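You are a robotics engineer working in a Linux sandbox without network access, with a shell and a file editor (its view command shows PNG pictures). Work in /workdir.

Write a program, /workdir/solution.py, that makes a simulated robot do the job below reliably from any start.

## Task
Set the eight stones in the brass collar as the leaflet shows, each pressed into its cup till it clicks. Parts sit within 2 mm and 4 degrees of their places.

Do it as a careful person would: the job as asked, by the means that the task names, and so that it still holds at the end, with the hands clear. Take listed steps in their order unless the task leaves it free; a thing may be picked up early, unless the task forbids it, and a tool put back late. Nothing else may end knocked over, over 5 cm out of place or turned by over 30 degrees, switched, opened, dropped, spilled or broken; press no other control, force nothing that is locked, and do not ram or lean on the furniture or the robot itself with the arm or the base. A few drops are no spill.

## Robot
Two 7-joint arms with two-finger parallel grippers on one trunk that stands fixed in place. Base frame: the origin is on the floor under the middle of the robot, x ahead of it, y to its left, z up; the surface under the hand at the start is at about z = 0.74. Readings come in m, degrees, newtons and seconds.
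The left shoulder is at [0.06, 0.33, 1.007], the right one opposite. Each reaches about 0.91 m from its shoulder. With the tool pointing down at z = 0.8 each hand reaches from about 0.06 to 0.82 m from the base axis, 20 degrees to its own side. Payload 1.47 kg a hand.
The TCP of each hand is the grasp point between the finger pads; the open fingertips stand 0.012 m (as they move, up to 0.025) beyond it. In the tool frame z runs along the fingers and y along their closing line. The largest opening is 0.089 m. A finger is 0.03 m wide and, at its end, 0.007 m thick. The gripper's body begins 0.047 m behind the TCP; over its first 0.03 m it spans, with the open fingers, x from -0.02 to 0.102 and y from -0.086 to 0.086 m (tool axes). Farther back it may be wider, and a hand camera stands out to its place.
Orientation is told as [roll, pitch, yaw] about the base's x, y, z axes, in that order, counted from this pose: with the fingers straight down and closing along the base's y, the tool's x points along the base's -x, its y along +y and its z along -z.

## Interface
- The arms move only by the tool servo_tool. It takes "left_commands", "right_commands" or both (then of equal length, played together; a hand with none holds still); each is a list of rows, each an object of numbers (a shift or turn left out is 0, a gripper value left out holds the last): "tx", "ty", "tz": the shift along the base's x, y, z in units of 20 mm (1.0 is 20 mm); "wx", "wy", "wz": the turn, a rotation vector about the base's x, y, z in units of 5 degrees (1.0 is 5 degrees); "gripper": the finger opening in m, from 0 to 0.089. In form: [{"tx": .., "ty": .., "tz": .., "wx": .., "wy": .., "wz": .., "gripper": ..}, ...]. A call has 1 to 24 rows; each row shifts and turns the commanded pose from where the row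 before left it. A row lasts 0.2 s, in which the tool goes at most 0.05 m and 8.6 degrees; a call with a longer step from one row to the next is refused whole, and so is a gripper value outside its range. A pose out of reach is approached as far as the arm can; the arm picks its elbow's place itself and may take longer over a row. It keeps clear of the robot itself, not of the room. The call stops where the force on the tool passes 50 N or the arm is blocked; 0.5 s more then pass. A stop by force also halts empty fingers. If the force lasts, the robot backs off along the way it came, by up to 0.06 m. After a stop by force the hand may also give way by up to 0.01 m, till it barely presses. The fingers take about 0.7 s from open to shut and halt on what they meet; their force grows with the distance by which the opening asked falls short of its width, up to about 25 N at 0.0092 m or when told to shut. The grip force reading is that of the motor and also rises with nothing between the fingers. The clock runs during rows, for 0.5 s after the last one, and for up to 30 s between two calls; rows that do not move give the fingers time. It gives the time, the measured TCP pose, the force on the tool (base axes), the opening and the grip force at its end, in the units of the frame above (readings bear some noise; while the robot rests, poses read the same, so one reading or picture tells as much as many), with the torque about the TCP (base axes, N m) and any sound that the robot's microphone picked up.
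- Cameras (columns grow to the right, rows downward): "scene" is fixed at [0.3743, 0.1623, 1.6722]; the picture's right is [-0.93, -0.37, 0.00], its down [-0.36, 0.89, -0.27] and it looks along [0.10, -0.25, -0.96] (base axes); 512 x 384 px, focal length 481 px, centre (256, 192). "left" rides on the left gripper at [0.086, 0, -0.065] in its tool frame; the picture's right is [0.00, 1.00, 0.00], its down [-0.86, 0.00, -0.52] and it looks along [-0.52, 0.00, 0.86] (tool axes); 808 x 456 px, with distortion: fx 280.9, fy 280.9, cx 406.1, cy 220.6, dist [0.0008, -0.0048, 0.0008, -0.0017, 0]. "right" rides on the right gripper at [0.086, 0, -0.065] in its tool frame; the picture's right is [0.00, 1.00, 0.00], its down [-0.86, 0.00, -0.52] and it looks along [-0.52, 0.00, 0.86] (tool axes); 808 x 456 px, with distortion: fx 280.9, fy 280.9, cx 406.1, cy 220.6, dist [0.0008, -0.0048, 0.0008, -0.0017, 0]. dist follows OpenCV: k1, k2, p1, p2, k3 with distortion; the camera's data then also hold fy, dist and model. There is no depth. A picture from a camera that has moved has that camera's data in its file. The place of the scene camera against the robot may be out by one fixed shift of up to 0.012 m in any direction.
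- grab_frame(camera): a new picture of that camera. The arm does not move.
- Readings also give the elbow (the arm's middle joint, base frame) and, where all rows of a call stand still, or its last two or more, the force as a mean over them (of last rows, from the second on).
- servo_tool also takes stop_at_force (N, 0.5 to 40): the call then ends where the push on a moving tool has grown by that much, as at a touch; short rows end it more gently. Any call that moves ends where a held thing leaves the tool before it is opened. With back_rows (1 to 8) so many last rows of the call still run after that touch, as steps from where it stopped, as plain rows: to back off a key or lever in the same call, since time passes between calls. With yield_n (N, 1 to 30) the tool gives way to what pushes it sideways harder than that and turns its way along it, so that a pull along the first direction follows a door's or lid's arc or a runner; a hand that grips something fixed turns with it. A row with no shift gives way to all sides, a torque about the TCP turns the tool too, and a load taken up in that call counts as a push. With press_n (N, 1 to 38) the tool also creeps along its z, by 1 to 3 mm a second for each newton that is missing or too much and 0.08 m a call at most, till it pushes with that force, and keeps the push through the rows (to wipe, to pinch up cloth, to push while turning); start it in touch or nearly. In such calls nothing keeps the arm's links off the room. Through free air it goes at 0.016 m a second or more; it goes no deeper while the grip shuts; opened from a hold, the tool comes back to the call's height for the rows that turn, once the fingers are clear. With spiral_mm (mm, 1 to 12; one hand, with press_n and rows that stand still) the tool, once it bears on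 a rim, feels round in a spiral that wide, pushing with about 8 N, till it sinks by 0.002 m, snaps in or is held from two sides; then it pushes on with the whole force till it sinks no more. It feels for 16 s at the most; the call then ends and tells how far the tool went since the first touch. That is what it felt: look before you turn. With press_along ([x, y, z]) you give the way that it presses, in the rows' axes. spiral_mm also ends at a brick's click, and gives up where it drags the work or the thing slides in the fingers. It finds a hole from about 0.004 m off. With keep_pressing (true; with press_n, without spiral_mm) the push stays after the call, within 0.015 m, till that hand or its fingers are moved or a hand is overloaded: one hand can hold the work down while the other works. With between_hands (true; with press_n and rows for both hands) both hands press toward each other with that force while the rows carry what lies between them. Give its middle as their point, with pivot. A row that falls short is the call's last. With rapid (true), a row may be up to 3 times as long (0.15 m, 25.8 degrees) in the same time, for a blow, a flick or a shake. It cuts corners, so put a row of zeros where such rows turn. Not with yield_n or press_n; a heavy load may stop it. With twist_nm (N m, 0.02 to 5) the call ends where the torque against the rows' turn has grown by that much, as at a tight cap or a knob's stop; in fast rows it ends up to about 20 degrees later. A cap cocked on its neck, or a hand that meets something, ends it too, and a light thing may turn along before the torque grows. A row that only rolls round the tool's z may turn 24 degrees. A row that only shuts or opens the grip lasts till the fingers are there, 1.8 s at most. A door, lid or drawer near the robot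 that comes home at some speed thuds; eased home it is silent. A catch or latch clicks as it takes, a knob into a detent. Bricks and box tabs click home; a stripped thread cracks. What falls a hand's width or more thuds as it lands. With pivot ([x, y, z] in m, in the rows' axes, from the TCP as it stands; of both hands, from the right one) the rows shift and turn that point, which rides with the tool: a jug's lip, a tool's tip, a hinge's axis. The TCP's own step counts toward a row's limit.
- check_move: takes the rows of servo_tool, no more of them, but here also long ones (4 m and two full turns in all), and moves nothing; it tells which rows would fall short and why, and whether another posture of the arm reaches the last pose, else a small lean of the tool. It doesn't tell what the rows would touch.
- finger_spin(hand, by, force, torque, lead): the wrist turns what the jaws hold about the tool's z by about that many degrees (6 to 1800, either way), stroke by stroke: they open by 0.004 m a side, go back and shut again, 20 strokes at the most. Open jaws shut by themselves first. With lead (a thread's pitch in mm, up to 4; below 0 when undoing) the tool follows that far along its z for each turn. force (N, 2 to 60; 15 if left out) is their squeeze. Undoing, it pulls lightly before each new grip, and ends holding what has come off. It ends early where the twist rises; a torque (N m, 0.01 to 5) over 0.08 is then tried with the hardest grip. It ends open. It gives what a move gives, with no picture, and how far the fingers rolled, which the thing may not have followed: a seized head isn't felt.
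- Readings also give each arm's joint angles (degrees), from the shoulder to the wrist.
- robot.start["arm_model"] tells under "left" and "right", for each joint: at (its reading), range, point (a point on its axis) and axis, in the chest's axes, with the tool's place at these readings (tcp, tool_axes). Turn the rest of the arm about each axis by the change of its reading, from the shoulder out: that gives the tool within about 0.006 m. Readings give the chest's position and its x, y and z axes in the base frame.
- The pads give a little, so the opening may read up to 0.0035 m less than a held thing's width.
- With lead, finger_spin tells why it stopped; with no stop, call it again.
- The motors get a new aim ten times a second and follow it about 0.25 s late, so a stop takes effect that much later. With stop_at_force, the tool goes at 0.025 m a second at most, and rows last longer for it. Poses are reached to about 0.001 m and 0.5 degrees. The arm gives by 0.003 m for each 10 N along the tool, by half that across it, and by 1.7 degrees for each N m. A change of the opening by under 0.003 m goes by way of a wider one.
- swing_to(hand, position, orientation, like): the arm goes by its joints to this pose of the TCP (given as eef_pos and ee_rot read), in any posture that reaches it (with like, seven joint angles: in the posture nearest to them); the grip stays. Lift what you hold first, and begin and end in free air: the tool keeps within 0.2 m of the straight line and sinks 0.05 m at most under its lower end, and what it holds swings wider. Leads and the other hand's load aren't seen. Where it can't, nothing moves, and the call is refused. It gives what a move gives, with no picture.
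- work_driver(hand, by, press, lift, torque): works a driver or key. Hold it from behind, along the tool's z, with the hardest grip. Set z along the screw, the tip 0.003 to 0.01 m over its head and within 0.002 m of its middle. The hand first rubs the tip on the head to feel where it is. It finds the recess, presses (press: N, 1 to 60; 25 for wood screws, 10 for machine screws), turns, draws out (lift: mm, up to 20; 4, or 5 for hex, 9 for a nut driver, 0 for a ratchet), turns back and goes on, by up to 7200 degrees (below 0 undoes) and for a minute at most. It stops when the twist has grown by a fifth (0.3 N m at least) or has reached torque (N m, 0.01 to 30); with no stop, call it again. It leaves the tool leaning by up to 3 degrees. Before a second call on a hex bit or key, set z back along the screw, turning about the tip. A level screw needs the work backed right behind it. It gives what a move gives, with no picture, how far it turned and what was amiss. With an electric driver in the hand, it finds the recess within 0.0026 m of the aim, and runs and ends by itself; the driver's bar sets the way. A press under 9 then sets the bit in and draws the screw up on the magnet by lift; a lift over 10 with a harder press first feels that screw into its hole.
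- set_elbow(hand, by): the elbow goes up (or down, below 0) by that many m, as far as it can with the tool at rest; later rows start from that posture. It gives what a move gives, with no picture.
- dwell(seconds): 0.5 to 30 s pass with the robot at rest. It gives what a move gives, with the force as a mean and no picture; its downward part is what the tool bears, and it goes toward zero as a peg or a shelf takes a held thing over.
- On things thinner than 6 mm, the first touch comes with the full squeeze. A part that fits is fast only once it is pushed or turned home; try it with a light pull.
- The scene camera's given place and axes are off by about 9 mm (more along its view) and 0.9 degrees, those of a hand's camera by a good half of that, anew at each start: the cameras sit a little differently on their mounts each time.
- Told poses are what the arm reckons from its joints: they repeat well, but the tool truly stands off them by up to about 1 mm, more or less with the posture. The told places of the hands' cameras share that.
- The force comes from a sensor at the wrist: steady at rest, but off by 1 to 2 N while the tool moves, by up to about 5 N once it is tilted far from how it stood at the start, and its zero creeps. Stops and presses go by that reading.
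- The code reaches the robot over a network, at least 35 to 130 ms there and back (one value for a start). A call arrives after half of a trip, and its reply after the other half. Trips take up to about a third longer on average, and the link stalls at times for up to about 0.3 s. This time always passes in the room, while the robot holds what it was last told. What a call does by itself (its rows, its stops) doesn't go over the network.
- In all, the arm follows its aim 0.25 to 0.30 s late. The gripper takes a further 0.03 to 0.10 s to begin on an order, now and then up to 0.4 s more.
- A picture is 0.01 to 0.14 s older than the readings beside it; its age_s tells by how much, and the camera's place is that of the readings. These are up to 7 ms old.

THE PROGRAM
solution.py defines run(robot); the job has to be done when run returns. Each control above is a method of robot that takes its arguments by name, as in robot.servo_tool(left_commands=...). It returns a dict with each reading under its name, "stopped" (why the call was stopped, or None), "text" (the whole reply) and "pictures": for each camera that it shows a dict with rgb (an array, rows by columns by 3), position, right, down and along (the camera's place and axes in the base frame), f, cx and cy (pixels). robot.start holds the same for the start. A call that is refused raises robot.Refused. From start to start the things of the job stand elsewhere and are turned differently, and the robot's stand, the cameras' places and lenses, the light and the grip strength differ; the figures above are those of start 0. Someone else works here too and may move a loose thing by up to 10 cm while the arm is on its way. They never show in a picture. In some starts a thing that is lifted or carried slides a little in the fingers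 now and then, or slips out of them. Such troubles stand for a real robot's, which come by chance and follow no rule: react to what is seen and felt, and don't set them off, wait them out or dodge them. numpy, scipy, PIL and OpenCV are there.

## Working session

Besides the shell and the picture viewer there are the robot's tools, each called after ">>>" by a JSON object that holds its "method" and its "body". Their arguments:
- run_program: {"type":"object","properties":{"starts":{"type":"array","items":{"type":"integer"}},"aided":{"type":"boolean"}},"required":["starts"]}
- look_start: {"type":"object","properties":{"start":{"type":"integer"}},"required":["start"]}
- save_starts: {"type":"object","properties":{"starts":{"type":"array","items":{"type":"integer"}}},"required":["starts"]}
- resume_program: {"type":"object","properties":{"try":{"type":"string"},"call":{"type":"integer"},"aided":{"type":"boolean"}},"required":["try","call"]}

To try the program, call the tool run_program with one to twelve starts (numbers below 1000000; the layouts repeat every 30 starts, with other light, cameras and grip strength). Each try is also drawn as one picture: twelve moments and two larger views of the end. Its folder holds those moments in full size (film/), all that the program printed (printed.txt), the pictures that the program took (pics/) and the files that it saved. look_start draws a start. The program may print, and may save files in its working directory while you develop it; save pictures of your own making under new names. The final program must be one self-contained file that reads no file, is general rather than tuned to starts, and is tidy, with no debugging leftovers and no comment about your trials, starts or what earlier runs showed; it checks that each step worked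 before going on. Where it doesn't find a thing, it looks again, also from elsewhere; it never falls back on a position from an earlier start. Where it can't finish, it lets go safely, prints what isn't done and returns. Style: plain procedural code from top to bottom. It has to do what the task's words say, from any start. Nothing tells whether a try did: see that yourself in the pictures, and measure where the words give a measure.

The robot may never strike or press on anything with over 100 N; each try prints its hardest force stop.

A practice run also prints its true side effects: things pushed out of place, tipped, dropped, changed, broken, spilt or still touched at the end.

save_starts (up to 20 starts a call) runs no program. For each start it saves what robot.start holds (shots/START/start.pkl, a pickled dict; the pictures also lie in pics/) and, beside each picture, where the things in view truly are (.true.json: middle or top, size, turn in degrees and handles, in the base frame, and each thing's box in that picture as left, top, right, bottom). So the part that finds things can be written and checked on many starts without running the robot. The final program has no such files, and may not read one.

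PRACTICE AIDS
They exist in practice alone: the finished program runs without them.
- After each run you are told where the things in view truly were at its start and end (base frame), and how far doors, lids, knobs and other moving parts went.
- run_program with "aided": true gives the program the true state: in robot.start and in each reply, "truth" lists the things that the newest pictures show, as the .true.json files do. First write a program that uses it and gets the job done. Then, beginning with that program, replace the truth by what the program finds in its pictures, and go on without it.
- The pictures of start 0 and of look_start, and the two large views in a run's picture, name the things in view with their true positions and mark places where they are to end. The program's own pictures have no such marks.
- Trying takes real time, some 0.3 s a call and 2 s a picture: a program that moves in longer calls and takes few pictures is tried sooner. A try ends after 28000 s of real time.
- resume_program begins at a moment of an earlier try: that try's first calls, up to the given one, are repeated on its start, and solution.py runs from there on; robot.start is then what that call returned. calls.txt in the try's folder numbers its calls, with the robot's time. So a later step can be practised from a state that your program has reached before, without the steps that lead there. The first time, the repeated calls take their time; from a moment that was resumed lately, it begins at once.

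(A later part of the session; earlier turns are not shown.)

```bash
cd /workdir/dev; cat p1.py p2.py
```

```text
"""Set the eight stones in the brass collar, in the leaflet's order, each pressed in till it clicks.

Lengths are in metres and angles in degrees, in the base frame, unless a comment says otherwise.
"""
import itertools

import cv2
import numpy as np
from scipy.ndimage import gaussian_filter1d
from scipy.optimize import least_squares
from scipy.spatial.transform import Rotation

UP = np.array([0.0, 0.0, 1.0])
TABLE_Z = 0.74

# Pixel classes and their hues. A tint is (log red/green, log blue/green), counted from the table's.
OTHER, TABLE, PAPER, BRASS, RED, TEAL, PURPLE, GREEN, BLUE, UNSEEN = range(10)
HUES = {BRASS: (-100, -47), RED: (-47, 15), PURPLE: (30, 79), BLUE: (79, 140), TEAL: (160, 195), GREEN: (195, 228)}
WHITE_TINT = (0.14, 0.21)

# The kit. The collar's frame lies in the middle of its neck ring, with x toward the pendant.
NAME = {RED: "red", TEAL: "teal", PURPLE: "purple", GREEN: "green", BLUE: "blue"}
RADIUS = {RED: 0.013, TEAL: 0.011, PURPLE: 0.009, GREEN: 0.007, BLUE: 0.010}
STONE_WALL = 0.010
DOME_RISE = 0.42
CUPS = [(RED, 0.086, 0.0), (TEAL, 0.086, 21.56), (TEAL, 0.086, -21.56), (PURPLE, 0.086, 40.54),
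        (PURPLE, 0.086, -40.54), (GREEN, 0.086, 56.56), (GREEN, 0.086, -56.56), (BLUE, 0.1181, 0.0)]
PLATE_TOP = 0.002
PLATE_WALL = 0.0015
RIM_TOP = 0.0056
NECK_RADIUS = 0.063
WIRE_RADIUS = 0.0018
PENDANT_RADIUS = 0.0152

# How far a guess may be off: of the collar's place (x, y, angle), and of a camera's mount (shift, turn in radians).
ROUGH_PLACE, KNOWN_PLACE = [0.05, 0.05, 30.0], [0.003, 0.003, 0.3]
ROUGH_MOUNT, KNOWN_MOUNT = [0.005] * 3 + [0.01] * 3, [0.0007] * 3 + [0.003] * 3
# The trust that a stone stands on its foot, by what last happened to one of its kind (see fit_lie).
TRUST = {"untouched": 0.3, "touched": 0.0, "jammed": -0.15}

# The leaflet on its stand. Its frame lies in the middle of its lower edge, with x to its back.
LEAFLET_HALF_WIDTH = 0.21
LEAFLET_HEIGHT = 0.265
LEAFLET_SLOPE = 0.53

# The robot. A hand's pose is (x, y, z, yaw, tilt): the tool is tilted about its closing line, then turned.
SIDE = {"left": 1.0, "right": -1.0}
SHOULDER = np.array([0.06, 0.33, 1.007])
ROBOT_HALF_WIDTH = 0.39
WRIST_BACK = 0.247
WRIST_OFFSET = 0.076
WRIST_REACH = (0.17, 0.636)
REST_POSE = np.array([0.5, 0.28, 1.15, 30.0, 0.0])
FINGER_END = 0.0255
FINGER_HALF_WIDTH = 0.015
FINGER_THICKNESS = 0.0075
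WIDE_OPEN = 0.088
# Balls (x, y, z, radius in the tool's frame) that cover the fingers, knuckles, camera and wrist.
HAND_BALLS = np.array([[0.0, 0.02, 0.012, 0.02], [0.0, -0.02, 0.012, 0.02], [0.0, 0.045, -0.04, 0.03],
                       [0.0, -0.045, -0.04, 0.03], [0.09, 0.0, -0.07, 0.028], [0.0, 0.0, -0.11, 0.07],
                       [0.0, 0.0, -0.19, 0.06], [0.0, 0.0, -0.26, 0.07]])

# Grips: the tool's tilt, the stone's place across the fingers, the fingers' height over its foot, a price.
SETTING_GRIPS = [(0.0, 0.0, 0.005, 0.0), (0.0, 0.007, 0.005, 0.5), (0.0, -0.007, 0.005, 0.5),
                 (8.0, 0.007, 0.0046, 1.2), (-8.0, -0.007, 0.0046, 1.2),
                 (15.0, 0.008, 0.0043, 3.0), (-15.0, -0.008, 0.0043, 3.0)]
FETCHING_GRIPS = [(0.0, 0.0, 0.0025, 0.0), (0.0, 0.009, 0.0025, 0.5), (0.0, -0.009, 0.0025, 0.5),
                  (0.0, 0.0, 0.0047, 1.0), (0.0, 0.011, 0.0047, 1.5), (0.0, -0.011, 0.0047, 1.5),
                  (0.0, 0.0, 0.0067, 2.0), (0.0, 0.011, 0.0067, 2.5), (0.0, -0.011, 0.0067, 2.5),
                  (12.0, 0.005, 0.002, 0.5), (-12.0, -0.005, 0.002, 0.5),
                  (15.0, 0.011, 0.0063, 4.0), (-15.0, -0.011, 0.0063, 4.0),
                  (22.0, 0.006, 0.002, 1.0), (-22.0, -0.006, 0.002, 1.0),
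                  (30.0, 0.007, 0.002, 2.0), (-35.0, -0.008, 0.002, 3.0)]
# A fallen stone is taken with a corner of the fingers and put down with the tool tilted far over.
# That turns it from its dome on to its side, and from its side on to its foot.
DOME_DOWN_GRIP = (18.0, -0.007, 0.0015, 0.0)
ON_SIDE_GRIP = (0.0, -0.01, -0.0045, 0.0)  # its height counts from the stone's axis
TIPPED_GRIP = (-62.0, -0.012, 0.001, 0.0)
CRAMPED = 50.0
HOVER_HEIGHT = 0.04
CARRY_HEIGHT = 0.028
PICK_GAP = 0.016
RELEASE_GAP = 0.005


# ---------------------------------------------------------------- geometry

def heading(angle):
    """Level unit vectors at these angles from the x axis."""
    angle = np.radians(angle)
    return np.stack([np.cos(angle), np.sin(angle), np.zeros_like(angle)], axis=-1)


def unit(vectors):
    return vectors / np.linalg.norm(vectors, axis=-1, keepdims=True)


def level_distance(a, b):
    return np.linalg.norm(np.asarray(a)[..., :2] - np.asarray(b)[..., :2], axis=-1)


def turned(points, angle):
    return np.asarray(points) @ np.array([heading(angle), heading(angle + 90.0), UP])


def to_base(place, points):
    """Points of a thing that lies on the table at place = (x, y, angle)."""
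    return turned(points, place[2]) + [place[0], place[1], TABLE_Z]


def to_local(place, points):
    return turned(np.asarray(points) - [place[0], place[1], TABLE_Z], -place[2])


def cup_floor(cup):
    """The middle of a cup's floor in the collar's frame."""
    _, distance, angle = CUPS[cup]
    return distance * heading(angle) + PLATE_TOP * UP


def plate_edge(angles):
    """The outer edge of the collar's plate."""
    square = np.radians(angles)[:, None] ** 2
    return (0.10364 - 0.00892 * square + 0.0026 * square ** 2) * heading(angles)


def plate_end(side):
    """One of the two short edges of the plate, from its outer edge to the neck ring."""
    return np.linspace([0.0378, 0.0797, 0.0], [0.0238, 0.0667, 0.0], 14) * [1.0, side, 1.0]


def collar_curves():
    """Points on the collar's outline and rims: place, tangent, thickness and cup (-1 on the outline)."""
    top = PLATE_TOP * UP
    curves = [(NECK_RADIUS * heading(np.linspace(60, -60, 44)) + top, 0.0, -1),
              (plate_edge(np.linspace(-55, -11, 24)) + top, 0.0, -1),
              (plate_edge(np.linspace(11, 55, 24)) + top, 0.0, -1),
              (plate_end(1) + top, 0.0, -1),
              (plate_end(-1)[::-1] + top, 0.0, -1),
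              (cup_floor(7) + PENDANT_RADIUS * heading(np.linspace(-130, 130, 30)), 0.0, -1)]
    for first, last in ((76, 160), (160, 76), (200, 284), (284, 200)):
        curves.append(((NECK_RADIUS + 0.0006) * heading(np.linspace(first, last, 12)) + top, WIRE_RADIUS, -1))
    for cup, (kind, _, _) in enumerate(CUPS):
        rim = (RADIUS[kind] + 0.0014) * heading(np.arange(0.0, 360.0, 18.0))
        curves.append((cup_floor(cup) + rim + 0.0031 * UP, 0.0, cup))
    return (np.vstack([points for points, _, _ in curves]),
            np.vstack([unit(np.gradient(points, axis=0, edge_order=2)) for points, _, _ in curves]),
            np.concatenate([np.full(len(points), thickness) for points, thickness, _ in curves]),
            np.concatenate([np.full(len(points), cup) for points, _, cup in curves]))


def stone_hull(kind, axis=UP):
    """Points on a stone whose dome faces along axis, counted from its foot: the spot that it stands over."""
    radius = RADIUS[kind] - 0.0002
    dome = np.radians(np.arange(0.0, 91.0, 10.0))
    profile = [(radius - 0.0006, 0.0), (radius, 0.0006),
               *zip(radius * np.cos(dome), STONE_WALL + DOME_RISE * RADIUS[kind] * np.sin(dome))]
    hull = np.vstack([r * heading(np.arange(0.0, 360.0, 7.5)) + (z - STONE_WALL / 2) * UP for r, z in profile])
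    hull = Rotation.from_euler("yz", [np.arccos(np.clip(axis[2], -1, 1)), np.arctan2(axis[1], axis[0])]).apply(hull)
    return hull - hull[:, 2].min() * UP


# ---------------------------------------------------------------- pictures

def project(view, points):
    """Pixels of base-frame points; those behind the camera fall outside the picture."""
    local = (np.asarray(points) - view["origin"]) @ view["axes"].T
    depth = np.maximum(local[..., 2], 1e-6)
    x, y = np.clip(local[..., 0] / depth, -2, 2), np.clip(local[..., 1] / depth, -1.5, 1.5)
    k1, k2, p1, p2, k3 = view["dist"]
    square = x * x + y * y
    gain = 1 + square * (k1 + square * (k2 + square * k3))
    bent = np.stack([x * gain + 2 * p1 * x * y + p2 * (square + 2 * x * x),
                     y * gain + 2 * p2 * x * y + p1 * (square + 2 * y * y)], axis=-1)
    return bent * view["focal"] + view["centre"]


def on_plane(view, pixel, z):
    """Where the ray through a pixel comes down to height z."""
    bent = ((np.asarray(pixel, float) - view["centre"]) / view["focal"]).reshape(1, 1, 2)
    ray = np.append(cv2.undistortPoints(bent, np.eye(3), view["dist"]), 1.0) @ view["axes"]
    return view["origin"] + ray * (z - view["origin"][2]) / min(ray[2], -1e-3)


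def sample(image, pixels, method=cv2.INTER_LINEAR, border=0):
    pixels = np.asarray(pixels, np.float32)
    grid = pixels.reshape(-1, pixels.shape[-2], 2)
    values = cv2.remap(image, grid, None, method, borderValue=border)
    return values.reshape(pixels.shape[:-1] + image.shape[2:])


def labels_at(view, pixels):
    return sample(view["labels"], pixels, cv2.INTER_NEAREST, UNSEEN)


def remounted(view, mount, lift=0.0):
    """The view with its camera shifted and turned (radians) in its own axes, and raised by lift."""
    return {**view, "origin": view["origin"] + mount[:3] @ view["axes"] + lift * UP,
            "axes": Rotation.from_rotvec(mount[3:]).as_matrix().T @ view["axes"]}


def table_grid(low, high, step, z=TABLE_Z):
    x, y = np.meshgrid(np.arange(low[0], high[0], step), np.arange(low[1], high[1], step))
    return np.stack([x, y, np.full_like(x, z)], axis=-1)


def table_colour(view, rgb):
    """The commonest greenish colour where the picture shows the table's plane in front of the robot."""
    colours = sample(rgb, project(view, table_grid((0.3, -0.45), (0.85, 0.45), 0.005))).reshape(-1, 3)
    colours = colours[colours[:, 1] > 0.3 * np.percentile(rgb[..., 1], 80)] + 1.0
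    if len(colours) < 50:
        return np.median(rgb, axis=(0, 1)) + 1.0
    tints = np.log(colours[:, ::2] / colours[:, 1:2])
    trials = tints[::max(1, len(tints) // 200)]
    near = np.linalg.norm(tints - trials[:, None], axis=2) < 0.05
    greenish = np.where(2 * trials[:, 0] + trials[:, 1] < -0.15, 1.0, 0.2)
    return np.median(colours[near[np.argmax(near.sum(axis=1) * greenish)]], axis=0)


def read_picture(picture):
    """A view: the camera's model, a class for each pixel and the colour planes that edges are found in."""
    left, _, right = np.linalg.svd([picture["right"], picture["down"], picture["along"]])
    view = {"origin": np.array(picture["position"], float), "axes": left @ right,
            "focal": np.array([picture["f"], picture.get("fy", picture["f"])]),
            "centre": np.array([picture["cx"], picture["cy"]]),
            "dist": np.array(picture.get("dist", np.zeros(5)), float)}
    rgb = cv2.GaussianBlur(np.asarray(picture["rgb"], np.float32), (0, 0), 0.7)
    balanced = (rgb / table_colour(view, rgb) + 0.05).astype(np.float32)
    light = balanced[..., 1]
    reddish, bluish = np.log(balanced[..., 0] / light), np.log(balanced[..., 2] / light)
    from_table = np.hypot(reddish, bluish)
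    from_white = np.hypot(reddish - WHITE_TINT[0], bluish - WHITE_TINT[1])
    hue = (np.degrees(np.arctan2(bluish - WHITE_TINT[1], reddish - WHITE_TINT[0])) + 120) % 360 - 120
    labels = np.full(light.shape, OTHER, np.uint8)
    labels[(from_table < np.minimum(0.2, from_white)) & (light > 0.33)] = TABLE
    labels[(from_white < np.minimum(0.22, from_table)) & (light > 0.6)] = PAPER
    for kind, (low, high) in HUES.items():
        labels[(hue >= low) & (hue < high) & (from_table > 0.24) & (from_white > 0.26)] = kind
    labels[(rgb[..., 0] > 235) & (rgb[..., 0] > 0.97 * rgb[..., 1]) & (labels <= PAPER)] = BRASS
    view.update(labels=labels, tones=np.sqrt(balanced), gold=reddish - bluish,
                chroma=np.ascontiguousarray(balanced[..., ::2] - light[..., None]))
    return view


def scan_lines(pixels, normals, reach):
    """Lines of quarter-pixel steps across an expected edge, running 4 pixels past the reach."""
    return pixels[:, None] + normals[:, None] * np.arange(-reach - 4.0, reach + 4.1, 0.25)[:, None]


def steepness(image, lines):
    return np.linalg.norm(gaussian_filter1d(sample(image, lines), 2.5, axis=1, order=1), axis=2)


def highest_peaks(lines, score, allowed=True):
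    """The pixel and the height of the highest peak of the score on each line."""
    peaks = (score * (allowed & (score >= np.roll(score, 1, axis=1)) & (score >= np.roll(score, -1, axis=1))))[:, 16:-16]
    return lines[np.arange(len(lines)), 16 + peaks.argmax(axis=1)], peaks.max(axis=1)


# ---------------------------------------------------------------- finding the collar

def collar_template(angle, step, half):
    """The collar from above: 1 on the brass and below 0 in a band round it."""
    def cells(points):
        return np.round((turned(points, angle)[:, :2] / step + half) * 16).astype(np.int32)

    mask = np.zeros((2 * half + 1, 2 * half + 1), np.uint8)
    plate = np.vstack([plate_edge(np.linspace(-58, 58, 30)), plate_end(1),
                       NECK_RADIUS * heading(np.linspace(68, -68, 30)), plate_end(-1)[::-1]])
    cv2.fillPoly(mask, [cells(plate)], 1, shift=4)
    cv2.fillPoly(mask, [cells(cup_floor(7) + PENDANT_RADIUS * heading(np.arange(0.0, 360.0, 20.0)))], 1, shift=4)
    for side in (1, -1):
        cv2.polylines(mask, [cells(NECK_RADIUS * heading(side * np.linspace(68, 166, 20)))], False, 1, shift=4)
    return (1.6 * mask - 0.6 * cv2.dilate(mask, np.ones((11, 11), np.uint8))).astype(np.float32)


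def spot_collar(view):
    """The place where the collar's shape best matches the brass in a view, or None."""
    step, half, low = 0.002, 74, np.array([0.05, -0.62])
    labels = labels_at(view, project(view, table_grid(low, (1.05, 0.62), step, TABLE_Z + PLATE_TOP)))
    evidence = (labels == BRASS).astype(np.float32) - (labels == TABLE)
    best, place = 0.0, None
    for angle in np.arange(0.0, 360.0, 4.0):
        template = collar_template(angle, step, half)
        _, score, _, corner = cv2.minMaxLoc(cv2.matchTemplate(evidence, template, cv2.TM_CCORR))
        if score > max(best, 0.25 * np.abs(template).sum()):
            best, place = score, np.array([*(low + (np.array(corner) + half) * step), angle])
    return place


def trace_collar(view, place, reach, filled):
    """Match the collar's curves in a view: their points in the collar's frame, pixels and normals."""
    points, tangents, thickness, cups = collar_curves()
    rays = unit(to_local(place, view["origin"]) - points)
    at_rim_height = points + rays * (RIM_TOP - PLATE_TOP) / rays[:, 2:]
    shown = ~np.isin(cups, filled) & ((cups < 0) | (reach <= 3))
    for cup, (kind, _, _) in enumerate(CUPS):
        shown &= (cups >= 0) | (level_distance(at_rim_height, cup_floor(cup)) > RADIUS[kind] + 0.0028)
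    outward = unit(np.cross(tangents, rays))
    side_wall_shows = (cups < 0) & (thickness == 0) & (outward[:, 2] < 0)
    points = points + thickness[:, None] * outward - PLATE_WALL * np.outer(side_wall_shows, UP)
    pixels = project(view, to_base(place, points))
    along = project(view, to_base(place, points + 1e-4 * tangents)) - pixels
    normals = unit(along[:, ::-1] * [-1, 1] + 1e-12)
    lines = scan_lines(pixels, normals, reach)
    inside, outside = (labels_at(view, lines + step * normals[:, None]) for step in (-2.0, 2.5))
    paleness = 12 * gaussian_filter1d(sample(view["gold"], lines), 4, axis=1, order=2, truncate=6, mode="nearest")
    on_rim = cups[:, None] >= 0
    allowed = (inside == BRASS) & np.where(on_rim, np.isin(outside, [BRASS, RED]), outside == TABLE)
    pixels, heights = highest_peaks(lines, np.where(on_rim, paleness, steepness(view["chroma"], lines)), allowed)
    found = shown & (heights > 0.004)
    return points[found], pixels[found], normals[found]


def collar_misses(view, place, match):
    points, pixels, normals = match
    return ((project(view, to_base(place, points)) - pixels) * normals).sum(axis=1)


def fit_collar(views, place, filled, leeway, reaches=(12, 6, 3, 2)):
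    """Fit the collar's place, an error of the camera's mount and a small shift of each view.

    Gives None unless enough of the collar's edges are seen where the fit puts them.
    """
    if place is None:
        return None
    doubt = np.append(leeway, np.full(3 * len(views), 0.0002))
    guess = np.concatenate([place, np.zeros(len(doubt) - 3)])

    def posed(values):
        return [remounted(view, values[3:9] + np.append(shift, np.zeros(3)))
                for view, shift in zip(views, values[9:].reshape(-1, 3))]

    def misses(scaled, matches):
        values = guess + scaled * doubt
        return np.concatenate([collar_misses(view, values[:3], match) for view, match in zip(posed(values), matches)])

    def residuals(scaled, matches, width):
        miss = misses(scaled, matches)
        return np.append(miss / (1 + (miss / width) ** 2) ** 0.35, 0.7 * scaled)

    scaled = np.zeros(len(doubt))
    for reach in reaches:
        values = guess + scaled * doubt
        matches = [trace_collar(view, values[:3], reach, filled) for view in posed(values)]
        if sum(len(points) for points, _, _ in matches) < 32:
            return None
        scaled = least_squares(residuals, scaled, args=(matches, reach / 4), x_scale="jac", max_nfev=15).x
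    values = guess + scaled * doubt
    miss = np.abs(misses(scaled, matches))
    if np.median(miss) > 0.5 or any(collar_doubt(view, values[:3]) > 0.1 for view in posed(values)):
        return None
    return {"place": values[:3], "mount": values[3:9], "views": posed(values), "edges": int((miss < 1).sum()),
            "miss": np.median(miss)}


def best_fit(fits):
    """Of these fits of the collar, the one that has the most edges to show for itself, or None."""
    return max((fit for fit in fits if fit is not None and fit["edges"] >= 50), key=lambda fit: fit["edges"], default=None)


def collar_doubt(view, place):
    """The share of the plate and pendant at which the view, away from the fingers, shows bare table instead."""
    angles = np.linspace(-62, 62, 32)
    points = np.vstack([0.070 * heading(angles), 0.080 * heading(angles), 0.090 * heading(0.9 * angles),
                        cup_floor(7) + 0.011 * heading(np.arange(0.0, 360.0, 15.0))])
    pixels = project(view, to_base(place, points + PLATE_TOP * UP))
    right, down = ((pixels - view["centre"]) / view["focal"]).T
    labels = labels_at(view, pixels)[(down < 0.05) | (np.abs(right) > 0.5 + 0.6 * down)]
    return np.sum(labels == TABLE) / max(40, np.sum(labels != UNSEEN))


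# ---------------------------------------------------------------- finding the stones

def spot_stones(view, collar):
    """Patches of a stone's colour and size that lie on the table or the collar, as (kind, foot)."""
    stones = []
    for kind in RADIUS:
        mask = cv2.morphologyEx((view["labels"] == kind).astype(np.uint8), cv2.MORPH_CLOSE, np.ones((3, 3), np.uint8))
        for contour in cv2.findContours(mask, cv2.RETR_EXTERNAL, cv2.CHAIN_APPROX_NONE)[0]:
            if cv2.contourArea(contour) < 12:
                continue
            patch = cv2.drawContours(np.zeros_like(mask), [contour], -1, 1, cv2.FILLED)
            depth = cv2.distanceTransform(patch, cv2.DIST_L2, 5)
            middle = np.argwhere(depth > 0.6 * depth.max()).mean(axis=0)[::-1]
            foot = on_plane(view, middle, TABLE_Z + 0.0065) - 0.0065 * UP
            distance = np.linalg.norm(foot - view["origin"])
            if not (0.2 < foot[0] < 0.92 and abs(foot[1]) < 0.55 and distance < 0.7):
                continue
            outline = cv2.convexHull(project(view, foot + stone_hull(kind)).astype(np.float32))
            size = depth.max() / max(1.0, cv2.pointPolygonTest(outline, tuple(map(float, middle)), True))
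            spokes = outline[:, 0] - middle
            spokes = np.linspace(spokes, np.roll(spokes, 1, axis=0), 3, endpoint=False)
            ring = labels_at(view, middle + 1.5 * spokes + 3 * unit(spokes))
            if level_distance(foot, collar) < 0.14:
                likely = size > 0.45 and np.isin(ring, [TABLE, BRASS, *RADIUS]).mean() > 0.5
            else:
                ground = (ring == TABLE).mean()
                likely = (size > 0.6 and ground > 0.5 and (distance < 0.45 or size * ground > 0.75)
                          and cv2.contourArea(contour) < 1.8 * cv2.contourArea(outline))
            if likely and size < 1.45 and np.isin(ring, [PAPER, UNSEEN]).mean() < 0.15:
                stones.append((kind, foot))
    return stones


def outline_merit(view, kind, pixels, normals):
    """How well outlines (one to a row) follow an edge, and have the stone's colour inside but not outside."""
    step = sample(view["tones"], pixels + 1.2 * normals) - sample(view["tones"], pixels - 1.2 * normals)
    inside, outside = ((labels_at(view, pixels + out * normals) == kind).mean(axis=-1) for out in (-4.0, 3.0))
    return np.sqrt(np.linalg.norm(step, axis=-1)).mean(axis=-1) + 0.3 * (inside - outside)


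def fit_stone(views, kind, foot, axis=UP, reach=8, sunk=0.0):
    """Shift a stone, by about reach pixels at the most, till its outline fits. Its lowest part, up to sunk, is hidden.

    One view leaves its height as it is. Gives also the share that has its colour (cover), the outline's mean
    miss in pixels, and what is left of that miss when each view may shift by itself (misshape).
    """
    hull = np.maximum(stone_hull(kind, axis), [-1.0, -1.0, sunk])
    normals = heading(np.arange(0.0, 360.0, 9.0))[:, :2]
    free = np.array([1.0, 1.0, len(views) > 1])

    def outlines(shift):
        clouds = [project(view, foot + shift * free + hull) for view in views]
        return np.array([cloud[np.argmax(cloud @ normals.T, axis=0)] for cloud in clouds])

    def misses(shift, edges):
        return ((outlines(shift) - edges) * normals).sum(axis=2)

    def residuals(shift, edges):
        miss = misses(shift, edges)
        return np.append(miss / (1 + (miss / 0.7) ** 2) ** 0.3, 50 * shift)

    shift = np.zeros(3)
    for span in (reach, 0):
        offsets = np.mgrid[-span:span + 1, -span:span + 1].T.reshape(-1, 1, 2)
        edges = []
        for view, pixels in zip(views, outlines(shift)):
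            best = offsets[outline_merit(view, kind, pixels + offsets, normals).argmax()]
            lines = scan_lines(pixels + best, normals, 2)
            edges.append(highest_peaks(lines, steepness(view["tones"], lines))[0])
        shift = least_squares(residuals, shift, args=(edges,), x_scale=0.002, max_nfev=15).x
    cover = np.mean([labels_at(view, np.linspace(pixels, pixels.mean(axis=0), 5)[1:4]) == kind
                     for view, pixels in zip(views, outlines(shift))])
    miss = misses(shift, edges)
    return {"kind": kind, "foot": foot + shift * free, "axis": axis, "cover": cover, "miss": np.abs(miss).mean(),
            "misshape": np.abs(miss - miss @ normals @ np.linalg.pinv(normals)).mean()}


def fit_lie(views, kind, foot, leeway, trust):
    """Fit a stone that stands on its foot, lies on its side or rests on its dome, up to leeway over the table.

    trust is the head start, in pixels of miss, that standing on its foot has.
    """
    def fit(axis):
        stone = fit_stone(views, kind, foot, axis, 14)
        height = np.clip(stone["foot"][2], TABLE_Z, TABLE_Z + leeway)
        stone["doubt"] = stone["misshape"] + 100 * abs(stone["foot"][2] - height) - trust * (axis[2] == 1)
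        stone["dz"] = stone["foot"][2] - TABLE_Z  # DEV
        stone["foot"][2] = height
        return stone

    stones = [fit(axis) for axis in (UP, -UP, *heading(np.arange(0.0, 360.0, 12.0)))]
    note('lie', [(s['axis'], s['misshape'], s['dz'] * 1000, s['doubt']) for s in [stones[0], *sorted(stones[1:], key=lambda s: s['doubt'])[:1]]], stones[0]['cover'])  # DEV
    return min(stones, key=lambda stone: stone["doubt"])


# ---------------------------------------------------------------- finding the leaflet

def spot_leaflet(views):
    """The place at which the leaflet's sheet covers paper and has bare table round its lower part, or None."""
    across = np.linspace(-1.0, 1.0, 9) * (LEAFLET_HALF_WIDTH - 0.008)
    sheet = [(z * LEAFLET_SLOPE, y, z) for y in across for z in (0.007, 0.02, 0.06, 0.12)]
    around = [(x, y, 0.0) for y in across for x in (-0.008, -0.025)]
    around += [(z * LEAFLET_SLOPE, side * (LEAFLET_HALF_WIDTH + out), z)
               for side in (1, -1) for out in (0.01, 0.03) for z in (0.004, 0.02, 0.06, 0.12)]
    points = np.array(sheet + around)
    weights = np.append(np.ones(len(sheet)), -np.ones(len(around))) / len(points)
    place, best = np.array([0.72, 0.03, 0.0]), 0.0
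    for span, counts in (((0.24, 0.32, 28.0), (33, 23, 15)), ((0.018, 0.04, 4.0), (10, 13, 7))):
        xs, ys, angles = (middle + np.linspace(-half, half, count) for middle, half, count in zip(place, span, counts))
        shifts = np.array(list(itertools.product(xs, ys, [TABLE_Z])))
        for angle in angles:
            labels = np.array([labels_at(view, project(view, shifts[:, None] + turned(points, angle))) for view in views])
            paper, table = (labels == PAPER).sum(axis=0), (labels == TABLE).sum(axis=0)
            scores = (paper - table) / (paper + table + 0.2) @ weights
            if scores.max() > best:
                place, best = np.append(shifts[scores.argmax(), :2], angle), scores.max()
    note('leaflet', place, best)  # DEV
    return place if best > 0.35 else None


def leaflet_distance(leaflet, points):
    """How far points lie outside the leaflet and its stand."""
    x, y, z = np.moveaxis(to_local(leaflet, points), -1, 0)
    return np.maximum.reduce([(z * LEAFLET_SLOPE - x) / np.hypot(1.0, LEAFLET_SLOPE),
                              np.abs(y) - LEAFLET_HALF_WIDTH, z - LEAFLET_HEIGHT])
```

```bash
cd /workdir/dev; cat p3.py
```

```text
# ---------------------------------------------------------------- where a hand can go

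def tool_axes(pose):
    """The tool's axes, as columns, at one pose or at many."""
    pose = np.asarray(pose)
    ahead, left = heading(pose[..., 3]), heading(pose[..., 3] + 90.0)
    sin, cos = np.sin(np.radians(pose[..., 4:])), np.cos(np.radians(pose[..., 4:]))
    return np.stack([-cos * ahead - sin * UP, left, sin * ahead - cos * UP], axis=-1)


def shifted(pose, shift):
    return pose + np.append(shift, [0.0, 0.0])


def shoulder(hand):
    return SHOULDER * [1.0, SIDE[hand], 1.0]


def mirrored(hand, pose):
    """A pose of the left hand, or its mirror image for the right one."""
    return np.asarray(pose) * [1.0, SIDE[hand], 1.0, SIDE[hand], 1.0]


def other_hand(hand):
    return "right" if hand == "left" else "left"


def bearing(hand, points):
    offset = np.asarray(points)[..., :2] - shoulder(hand)[:2]
    return np.degrees(np.arctan2(offset[..., 1], offset[..., 0]))


def hand_balls(poses):
    return poses[:, None, :3] + np.swapaxes(tool_axes(poses) @ HAND_BALLS[:, :3].T, 1, 2)


def leaflet_clearance(job, poses):
    return (leaflet_distance(job["leaflet"], hand_balls(poses)) - HAND_BALLS[:, 3]).min(axis=1)


def wrist_reach(hand, poses):
    """How far the arm is stretched, from the shoulder to the wrist's joint."""
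    along = tool_axes(poses)[:, :, 2]
    arm = poses[:, :3] - WRIST_BACK * along - shoulder(hand)
    axial = (arm * along).sum(axis=1)
    return np.hypot(axial, np.linalg.norm(arm - axial[:, None] * along, axis=1) - WRIST_OFFSET)


def pose_prices(job, hand, poses):
    """How awkward each pose is; infinite if it is out of reach or too near the leaflet or the resting hand."""
    wrist = poses[:, :3] - WRIST_BACK * tool_axes(poses)[:, :, 2]
    reach = wrist_reach(hand, poses)
    twist = SIDE[hand] * (poses[:, 3] - bearing(hand, wrist))
    clearance = leaflet_clearance(job, poses)
    resting = mirrored(other_hand(hand), REST_POSE)
    apart = np.hypot(level_distance(wrist, resting), np.maximum(0, resting[2] - wrist[:, 2]))
    jutting = np.maximum(0, (np.abs(hand_balls(poses)[..., 1]) + HAND_BALLS[:, 3]).max(axis=1) - ROBOT_HALF_WIDTH)
    allowed = ((WRIST_REACH[0] < reach) & (reach < WRIST_REACH[1]) & (clearance > 0.012) & (apart > 0.21)
               & np.where(np.abs(poses[:, 4]) < 40, (20 < twist) & (twist < 335), (45 < twist) & (twist < 100)))
    price = (60 * np.maximum(0, reach - 0.605) + 15 * np.maximum(0, 0.24 - reach) + 10 * np.maximum(0, 0.27 - apart)
             + 40 * np.maximum(0, 0.045 - clearance) + np.interp(twist, (20, 40, 70, 200, 335), (0.4, 0.1, 0, 0.3, 1.1)))
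    return np.where(allowed, price + 12 * jutting, np.inf)


def grip_poses(foot, grip, yaws):
    """The poses, one for each yaw, at which the fingers hold a stone that has its foot here."""
    tilt, across, height, _ = grip
    poses = np.column_stack([np.zeros((len(yaws), 3)), yaws, np.full(len(yaws), tilt)])
    slant = np.sin(np.radians(tilt))
    edge = foot + (height + FINGER_HALF_WIDTH * abs(slant) - across * slant) * UP
    poses[:, :3] = edge - tool_axes(poses) @ [across, 0.0, FINGER_END]
    return poses


def finger_clearance(poses, inner, outer, discs):
    """The level gap between the discs (x, y, radius) and the fingers while they open from inner to outer."""
    if not len(discs):
        return np.full(len(poses), 1.0)
    offsets = discs[:, :2] - (poses[:, :3] + tool_axes(poses)[:, :, 2] * (FINGER_END - 0.003))[:, None, :2]
    across = np.abs((offsets * heading(poses[:, 3:4])[..., :2]).sum(axis=2))
    closing = np.abs((offsets * heading(poses[:, 3:4] + 90.0)[..., :2]).sum(axis=2))
    beyond = np.maximum(inner / 2 - closing, closing - outer / 2 - FINGER_THICKNESS)
    return (np.hypot(np.maximum(across - FINGER_HALF_WIDTH, 0), np.maximum(beyond, 0)) - discs[:, 2]).min(axis=1)


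def cup_place(job, cup):
    return to_base(job["collar"], cup_floor(cup))


def free_cups(job, kind):
    return [cup for cup in range(len(CUPS)) if CUPS[cup][0] == kind and cup not in job["filled"]]


def collar_discs(job):
    """Discs (x, y, radius) that cover the raised parts of the collar."""
    wire = to_base(job["collar"], NECK_RADIUS * heading(np.arange(0.0, 360.0, 8.0)))
    return np.array([(*cup_place(job, cup)[:2], RADIUS[kind] + 0.003) for cup, (kind, _, _) in enumerate(CUPS)]
                    + [(x, y, 0.003) for x, y, _ in wire])


def obstacles(job, but=None, height=0.0):
    """Discs that cover what stands higher over the table than this, but for one stone."""
    discs = [(*stone["foot"][:2], RADIUS[stone["kind"]] + 0.002) for stone in job["loose"] if stone is not but]
    discs += [(*cup_place(job, cup)[:2], RADIUS[CUPS[cup][0]]) for cup in job["filled"]]
    if height < RIM_TOP + 0.0005:
        discs += list(collar_discs(job))
    return np.array(discs)


def on_collar(job, stone):
    discs = collar_discs(job)
    return (level_distance(stone["foot"], discs) - discs[:, 2]).min() < RADIUS[stone["kind"]] + 0.002


def grip_options(job, hand, grip, stone, foot, gap):
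    """The poses at which a hand can hold the stone with its foot here and open by gap, and their prices."""
    poses = grip_poses(foot, grip, bearing(hand, foot) + SIDE[hand] * np.arange(12.0, 345.0, 3.0))
    width = 2 * RADIUS[stone["kind"]]
    clearance = finger_clearance(poses, width, width + gap, obstacles(job, stone, foot[2] + grip[2] - TABLE_Z))
    crowding = np.interp(clearance, (0.001, 0.0045, 0.015), (1.9, 0.1, 0.0), left=CRAMPED)
    failures = sum((level_distance(poses, pose) < 0.02) & (np.abs(poses[:, 3] - pose[3]) < 20)
                   for pose in job["failed"][hand])
    return poses, pose_prices(job, hand, poses) + crowding + 0.7 * failures


def plan_carry(job, stone, goal, grips, put_grip=None):
    """The cheapest way for one hand to bring a stone to a goal, with one of these grips."""
    best = {"price": np.inf}
    axis = stone.get("axis", UP)
    for hand, grip in itertools.product(SIDE, grips):
        picks, pick_prices = grip_options(job, hand, grip, stone, stone["foot"], PICK_GAP)
        puts, put_prices = grip_options(job, hand, put_grip or grip, stone, goal, RELEASE_GAP)
        if axis[2] == 0:
            askew = np.degrees(np.arccos(np.clip(-heading(picks[:, 3]) @ axis, -1, 1)))
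            pick_prices += 0.1 * np.abs((askew + 45) % 90 - 45) + 1.0 * (np.abs(askew - 90) < 45)
            pick_prices[(askew > 10) & (put_grip is not None)] = np.inf
        prices = pick_prices[:, None] + put_prices + 0.001 * np.abs(picks[:, 3:4] - puts[:, 3])
        prices += grip[3] + 0.3 * (hand != job["busy"])
        pick, put = np.unravel_index(np.argmin(prices), prices.shape)
        if prices[pick, put] < best["price"]:
            best = {"price": prices[pick, put], "hand": hand, "grip": grip, "stone": stone, "cup": None,
                    "pick": picks[pick], "put": puts[put]}
    return best


def free_spots(job, near, but=None):
    """Places on the bare table, well clear of all things, the nearest first."""
    spots = job["bare"]
    discs = obstacles(job, but)
    gaps = (level_distance(spots[:, None], discs) - discs[:, 2]).min(axis=1)
    spots = spots[(gaps > 0.045) & (leaflet_distance(job["leaflet"], spots) > 0.07)]
    return spots[np.argsort(level_distance(spots, near))]


def cheapest(plans):
    return min(plans, key=lambda plan: plan["price"], default={"price": np.inf})


def plan_setting(job, stone):
    return cheapest({**plan_carry(job, stone, cup_place(job, cup), SETTING_GRIPS), "cup": cup}
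                    for cup in free_cups(job, stone["kind"]))


def plan_stop_over(job, stone, grips, put_grip=None):
    """Bring a stone to a free place on the table from which it is easily set."""
    afterwards = {**job, "loose": [other for other in job["loose"] if other is not stone]}
    plans = []
    for spot in free_spots(job, (0.48, 0.0), stone)[:48:4]:
        plans.append(plan_carry(job, stone, spot, grips, put_grip))
        plans[-1]["price"] += 2.0 + level_distance(spot, stone["foot"])
        plans[-1]["price"] += plan_setting(afterwards, {"kind": stone["kind"], "foot": spot})["price"]
    return cheapest(plans)


def plan_fetching(job, stone):
    on_its_side = stone.get("axis", UP)[2] == 0
    grips = [grip for grip in FETCHING_GRIPS if not on_its_side or grip[2] < RADIUS[stone["kind"]] - 0.002]
    return plan_stop_over(job, stone, grips)


def plan_stone(job, stone):
    """Set a stone, or tip it toward its foot if it has fallen over; where that is hard, fetch it out first."""
    upright = stone.get("axis", UP)[2]
    if on_collar(job, stone):
        return plan_fetching(job, stone)
    if upright > 0:
        plan = plan_setting(job, stone)
    else:
        grip = DOME_DOWN_GRIP if upright < 0 else tuple(np.add(ON_SIDE_GRIP, [0.0, 0.0, RADIUS[stone["kind"]], 0.0]))
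        plan = plan_stop_over(job, stone, [grip], TIPPED_GRIP)
    return plan if plan["price"] < (2.5 if upright > 0 else CRAMPED) else cheapest([plan, plan_fetching(job, stone)])


def best_plan(job, kind):
    """The plan for the next stone of a kind, or else for clearing away one that is in its way, or None."""
    def workable(plans):
        return [plan for plan in plans if plan["price"] < (CRAMPED if "axis" in plan.get("stone", {}) else np.inf)]

    wanted = [stone for stone in job["loose"] if stone["kind"] == kind]
    places = [stone["foot"] for stone in wanted] + [cup_place(job, cup) for cup in free_cups(job, kind)]
    in_the_way = [stone for stone in job["loose"]
                  if wanted and stone["kind"] != kind and level_distance(stone["foot"], places).min() < 0.045]
    plans = (workable(plan_stone(job, stone) for stone in wanted)
             or workable(plan_fetching(job, stone) for stone in in_the_way))
    return min(plans, default=None,
               key=lambda plan: (not on_collar(job, plan["stone"]), "axis" not in plan["stone"], plan["price"]))


# ---------------------------------------------------------------- moving

def measured_pose(job, hand):
    reading = job["reading"]
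    turn = Rotation.from_euler("xyz", reading[hand + "_ee_rot"], degrees=True).as_matrix()
    return np.array(reading[hand + "_eef_pos"]), turn @ tool_axes(np.zeros(5))


def hand_pose(job, hand):
    """The measured pose, with its yaw counted the way the wrist is wound."""
    position, axes = measured_pose(job, hand)
    yaw = np.degrees(np.arctan2(-axes[0, 1], axes[1, 1]))
    wound = bearing(hand, position) + SIDE[hand] * (job["reading"][hand + "_joint angles"][6] + 180.0)
    yaw += 360.0 * np.round((wound - yaw) / 360.0)
    return np.array([*position, yaw, np.degrees(np.arctan2(-axes[2, 0], -axes[2, 2]))])


def servo(job, hand, rows, **options):
    job["reading"] = job["robot"].servo_tool(**{hand + "_commands": rows}, **options)
    job["sounds"] += str(job["reading"].get("heard", ""))
    return not job["reading"]["stopped"] and "out of reach" not in job["reading"]["text"]


def move(job, hand, pose, step=0.04, opening=None, **options):
    """Go straight to a pose. Tells whether the hand went all the way."""
    position, axes = job["aim"][hand]
    first = hand_pose(job, hand)
    count = int(max(np.linalg.norm(pose[:3] - position) / step, np.hypot(*(pose[3:] - first[3:])) / 7.0)) + 1
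    rows = []
    for waypoint in np.linspace(np.append(position, first[3:]), pose, count + 1)[1:]:
        turn = Rotation.from_matrix(tool_axes(waypoint) @ axes.T).as_rotvec(degrees=True)
        parts = int(np.linalg.norm(turn) / 8.5) + 1
        values = np.append((waypoint[:3] - position) / 0.02, turn / 5.0) / parts
        rows += [dict(zip(("tx", "ty", "tz", "wx", "wy", "wz"), values.tolist())) for _ in range(parts)]
        position, axes = waypoint[:3], tool_axes(waypoint)
    if opening is not None:
        rows[0]["gripper"], job["shut"][hand] = opening, opening == 0
    arrived = all(servo(job, hand, rows[i:i + 24], **options) for i in range(0, len(rows), 24))
    job["aim"][hand] = (position, axes) if arrived else measured_pose(job, hand)
    return arrived


def settle(job, hand, pose, tolerance=0.0005):
    """In free air, nudge the hand till its readings agree with the pose. They scatter, so each counts by half."""
    for _ in range(4):
        position, axes = measured_pose(job, hand)
        lean = np.degrees(Rotation.from_matrix(tool_axes(pose) @ axes.T).magnitude())
        if np.linalg.norm(position - pose[:3]) < tolerance and lean < 0.7:
            return
        job["aim"][hand] = (position + job["aim"][hand][0]) / 2, (axes if lean >= 0.7 else tool_axes(pose))
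        if not move(job, hand, pose, 0.004, stop_at_force=8):
            return


def rise(job, hand, height=CARRY_HEIGHT + 0.005):
    """Go straight up till the fingertips are this high over the table."""
    pose = hand_pose(job, hand)
    axes = tool_axes(pose)
    lowest = pose[2] + FINGER_END * axes[2, 2] - FINGER_HALF_WIDTH * abs(axes[2, 0])
    lack = TABLE_Z + height - lowest
    return lack < 0.004 or move(job, hand, shifted(pose, lack * UP), 0.012)


def lower(job, hand, z):
    """Go gently down till what the hand holds touches, or a little past this height."""
    pose = hand_pose(job, hand)
    if pose[2] > z + 0.002:
        move(job, hand, shifted(pose, (z - 0.001 - pose[2]) * UP), 0.003, stop_at_force=4)


def lift_elbow(job, hand):
    """Bring the elbow back up if it has swung to the side, where it could meet the room."""
    position, axes = measured_pose(job, hand)
    aside = SIDE[hand] * heading(bearing(hand, position - WRIST_BACK * axes[:, 2]) + 90.0)
    if not -0.1 < (job["reading"][hand + "_elbow"] - shoulder(hand)) @ aside < 0.05:
        before = job["reading"][hand + "_elbow"]  # DEV
        job["reading"] = job["robot"].set_elbow(hand=hand, by=0.1)
        note('elbow', hand, (before - shoulder(hand)) @ aside, (job["reading"][hand + "_elbow"] - shoulder(hand)) @ aside, (measured_pose(job, hand)[0] - position) * 1000)  # DEV


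def carries(job, hand):
    return job["shut"][hand] and job["reading"][hand + "_width"] > 0.004


def route_to(job, hand, pose):
    """Waypoints, a short way apart, that lead to a pose round the leaflet and within the arm's reach."""
    first = hand_pose(job, hand)
    routes = [[first, pose]]
    for back in (0.05, 0.1, 0.16, 0.24):
        ends = [np.append(max(min(end[0], 0.4), end[0] - back), end[1:]) for end in (first, pose)]
        routes += [[first, ends[0], pose], [first, ends[1], pose], [first, *ends, pose]]
    paths = [np.linspace(route[:-1], route[1:], 25).reshape(-1, 5) for route in routes]
    margins = [min(leaflet_clearance(job, path).min() - 0.03, 0) + min(WRIST_REACH[1] - wrist_reach(hand, path).max(), 0)
               for path in paths]
    route = next(route for route, margin in zip(routes, margins) if margin >= max(margins) - 0.002)
    return [waypoint for here, there in zip(route, route[1:])
            for waypoint in np.linspace(here, there, int(level_distance(here, there) / 0.16) + 2)[1:]]


def travel(job, hand, pose, opening=None):
    """Go to a pose above the stones, after the other hand has made room. Tells whether the hand got there."""
    if job["busy"] not in (None, hand):
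        rest(job, job["busy"])
    job["busy"] = hand
    if not rise(job, hand):
        return False
    for waypoint in route_to(job, hand, pose):
        lift_elbow(job, hand)
        if not move(job, hand, waypoint, 0.02 if carries(job, hand) else 0.04, opening):
            return False
    lift_elbow(job, hand)
    settle(job, hand, pose, 0.002)
    return True


def rest(job, hand):
    rise(job, hand, 0.07)
    travel(job, hand, mirrored(hand, REST_POSE), WIDE_OPEN)
    job["busy"] = None


def set_fingers(job, hand, opening):
    job["shut"][hand] = opening == 0
    servo(job, hand, [{"gripper": opening}])


def release(job, hand):
    """Stop pushing, open the fingers a little and draw them up."""
    move(job, hand, hand_pose(job, hand), 0.004)
    set_fingers(job, hand, job["reading"][hand + "_width"] + RELEASE_GAP + 0.0005)
    rise(job, hand, HOVER_HEIGHT + 0.005)
```

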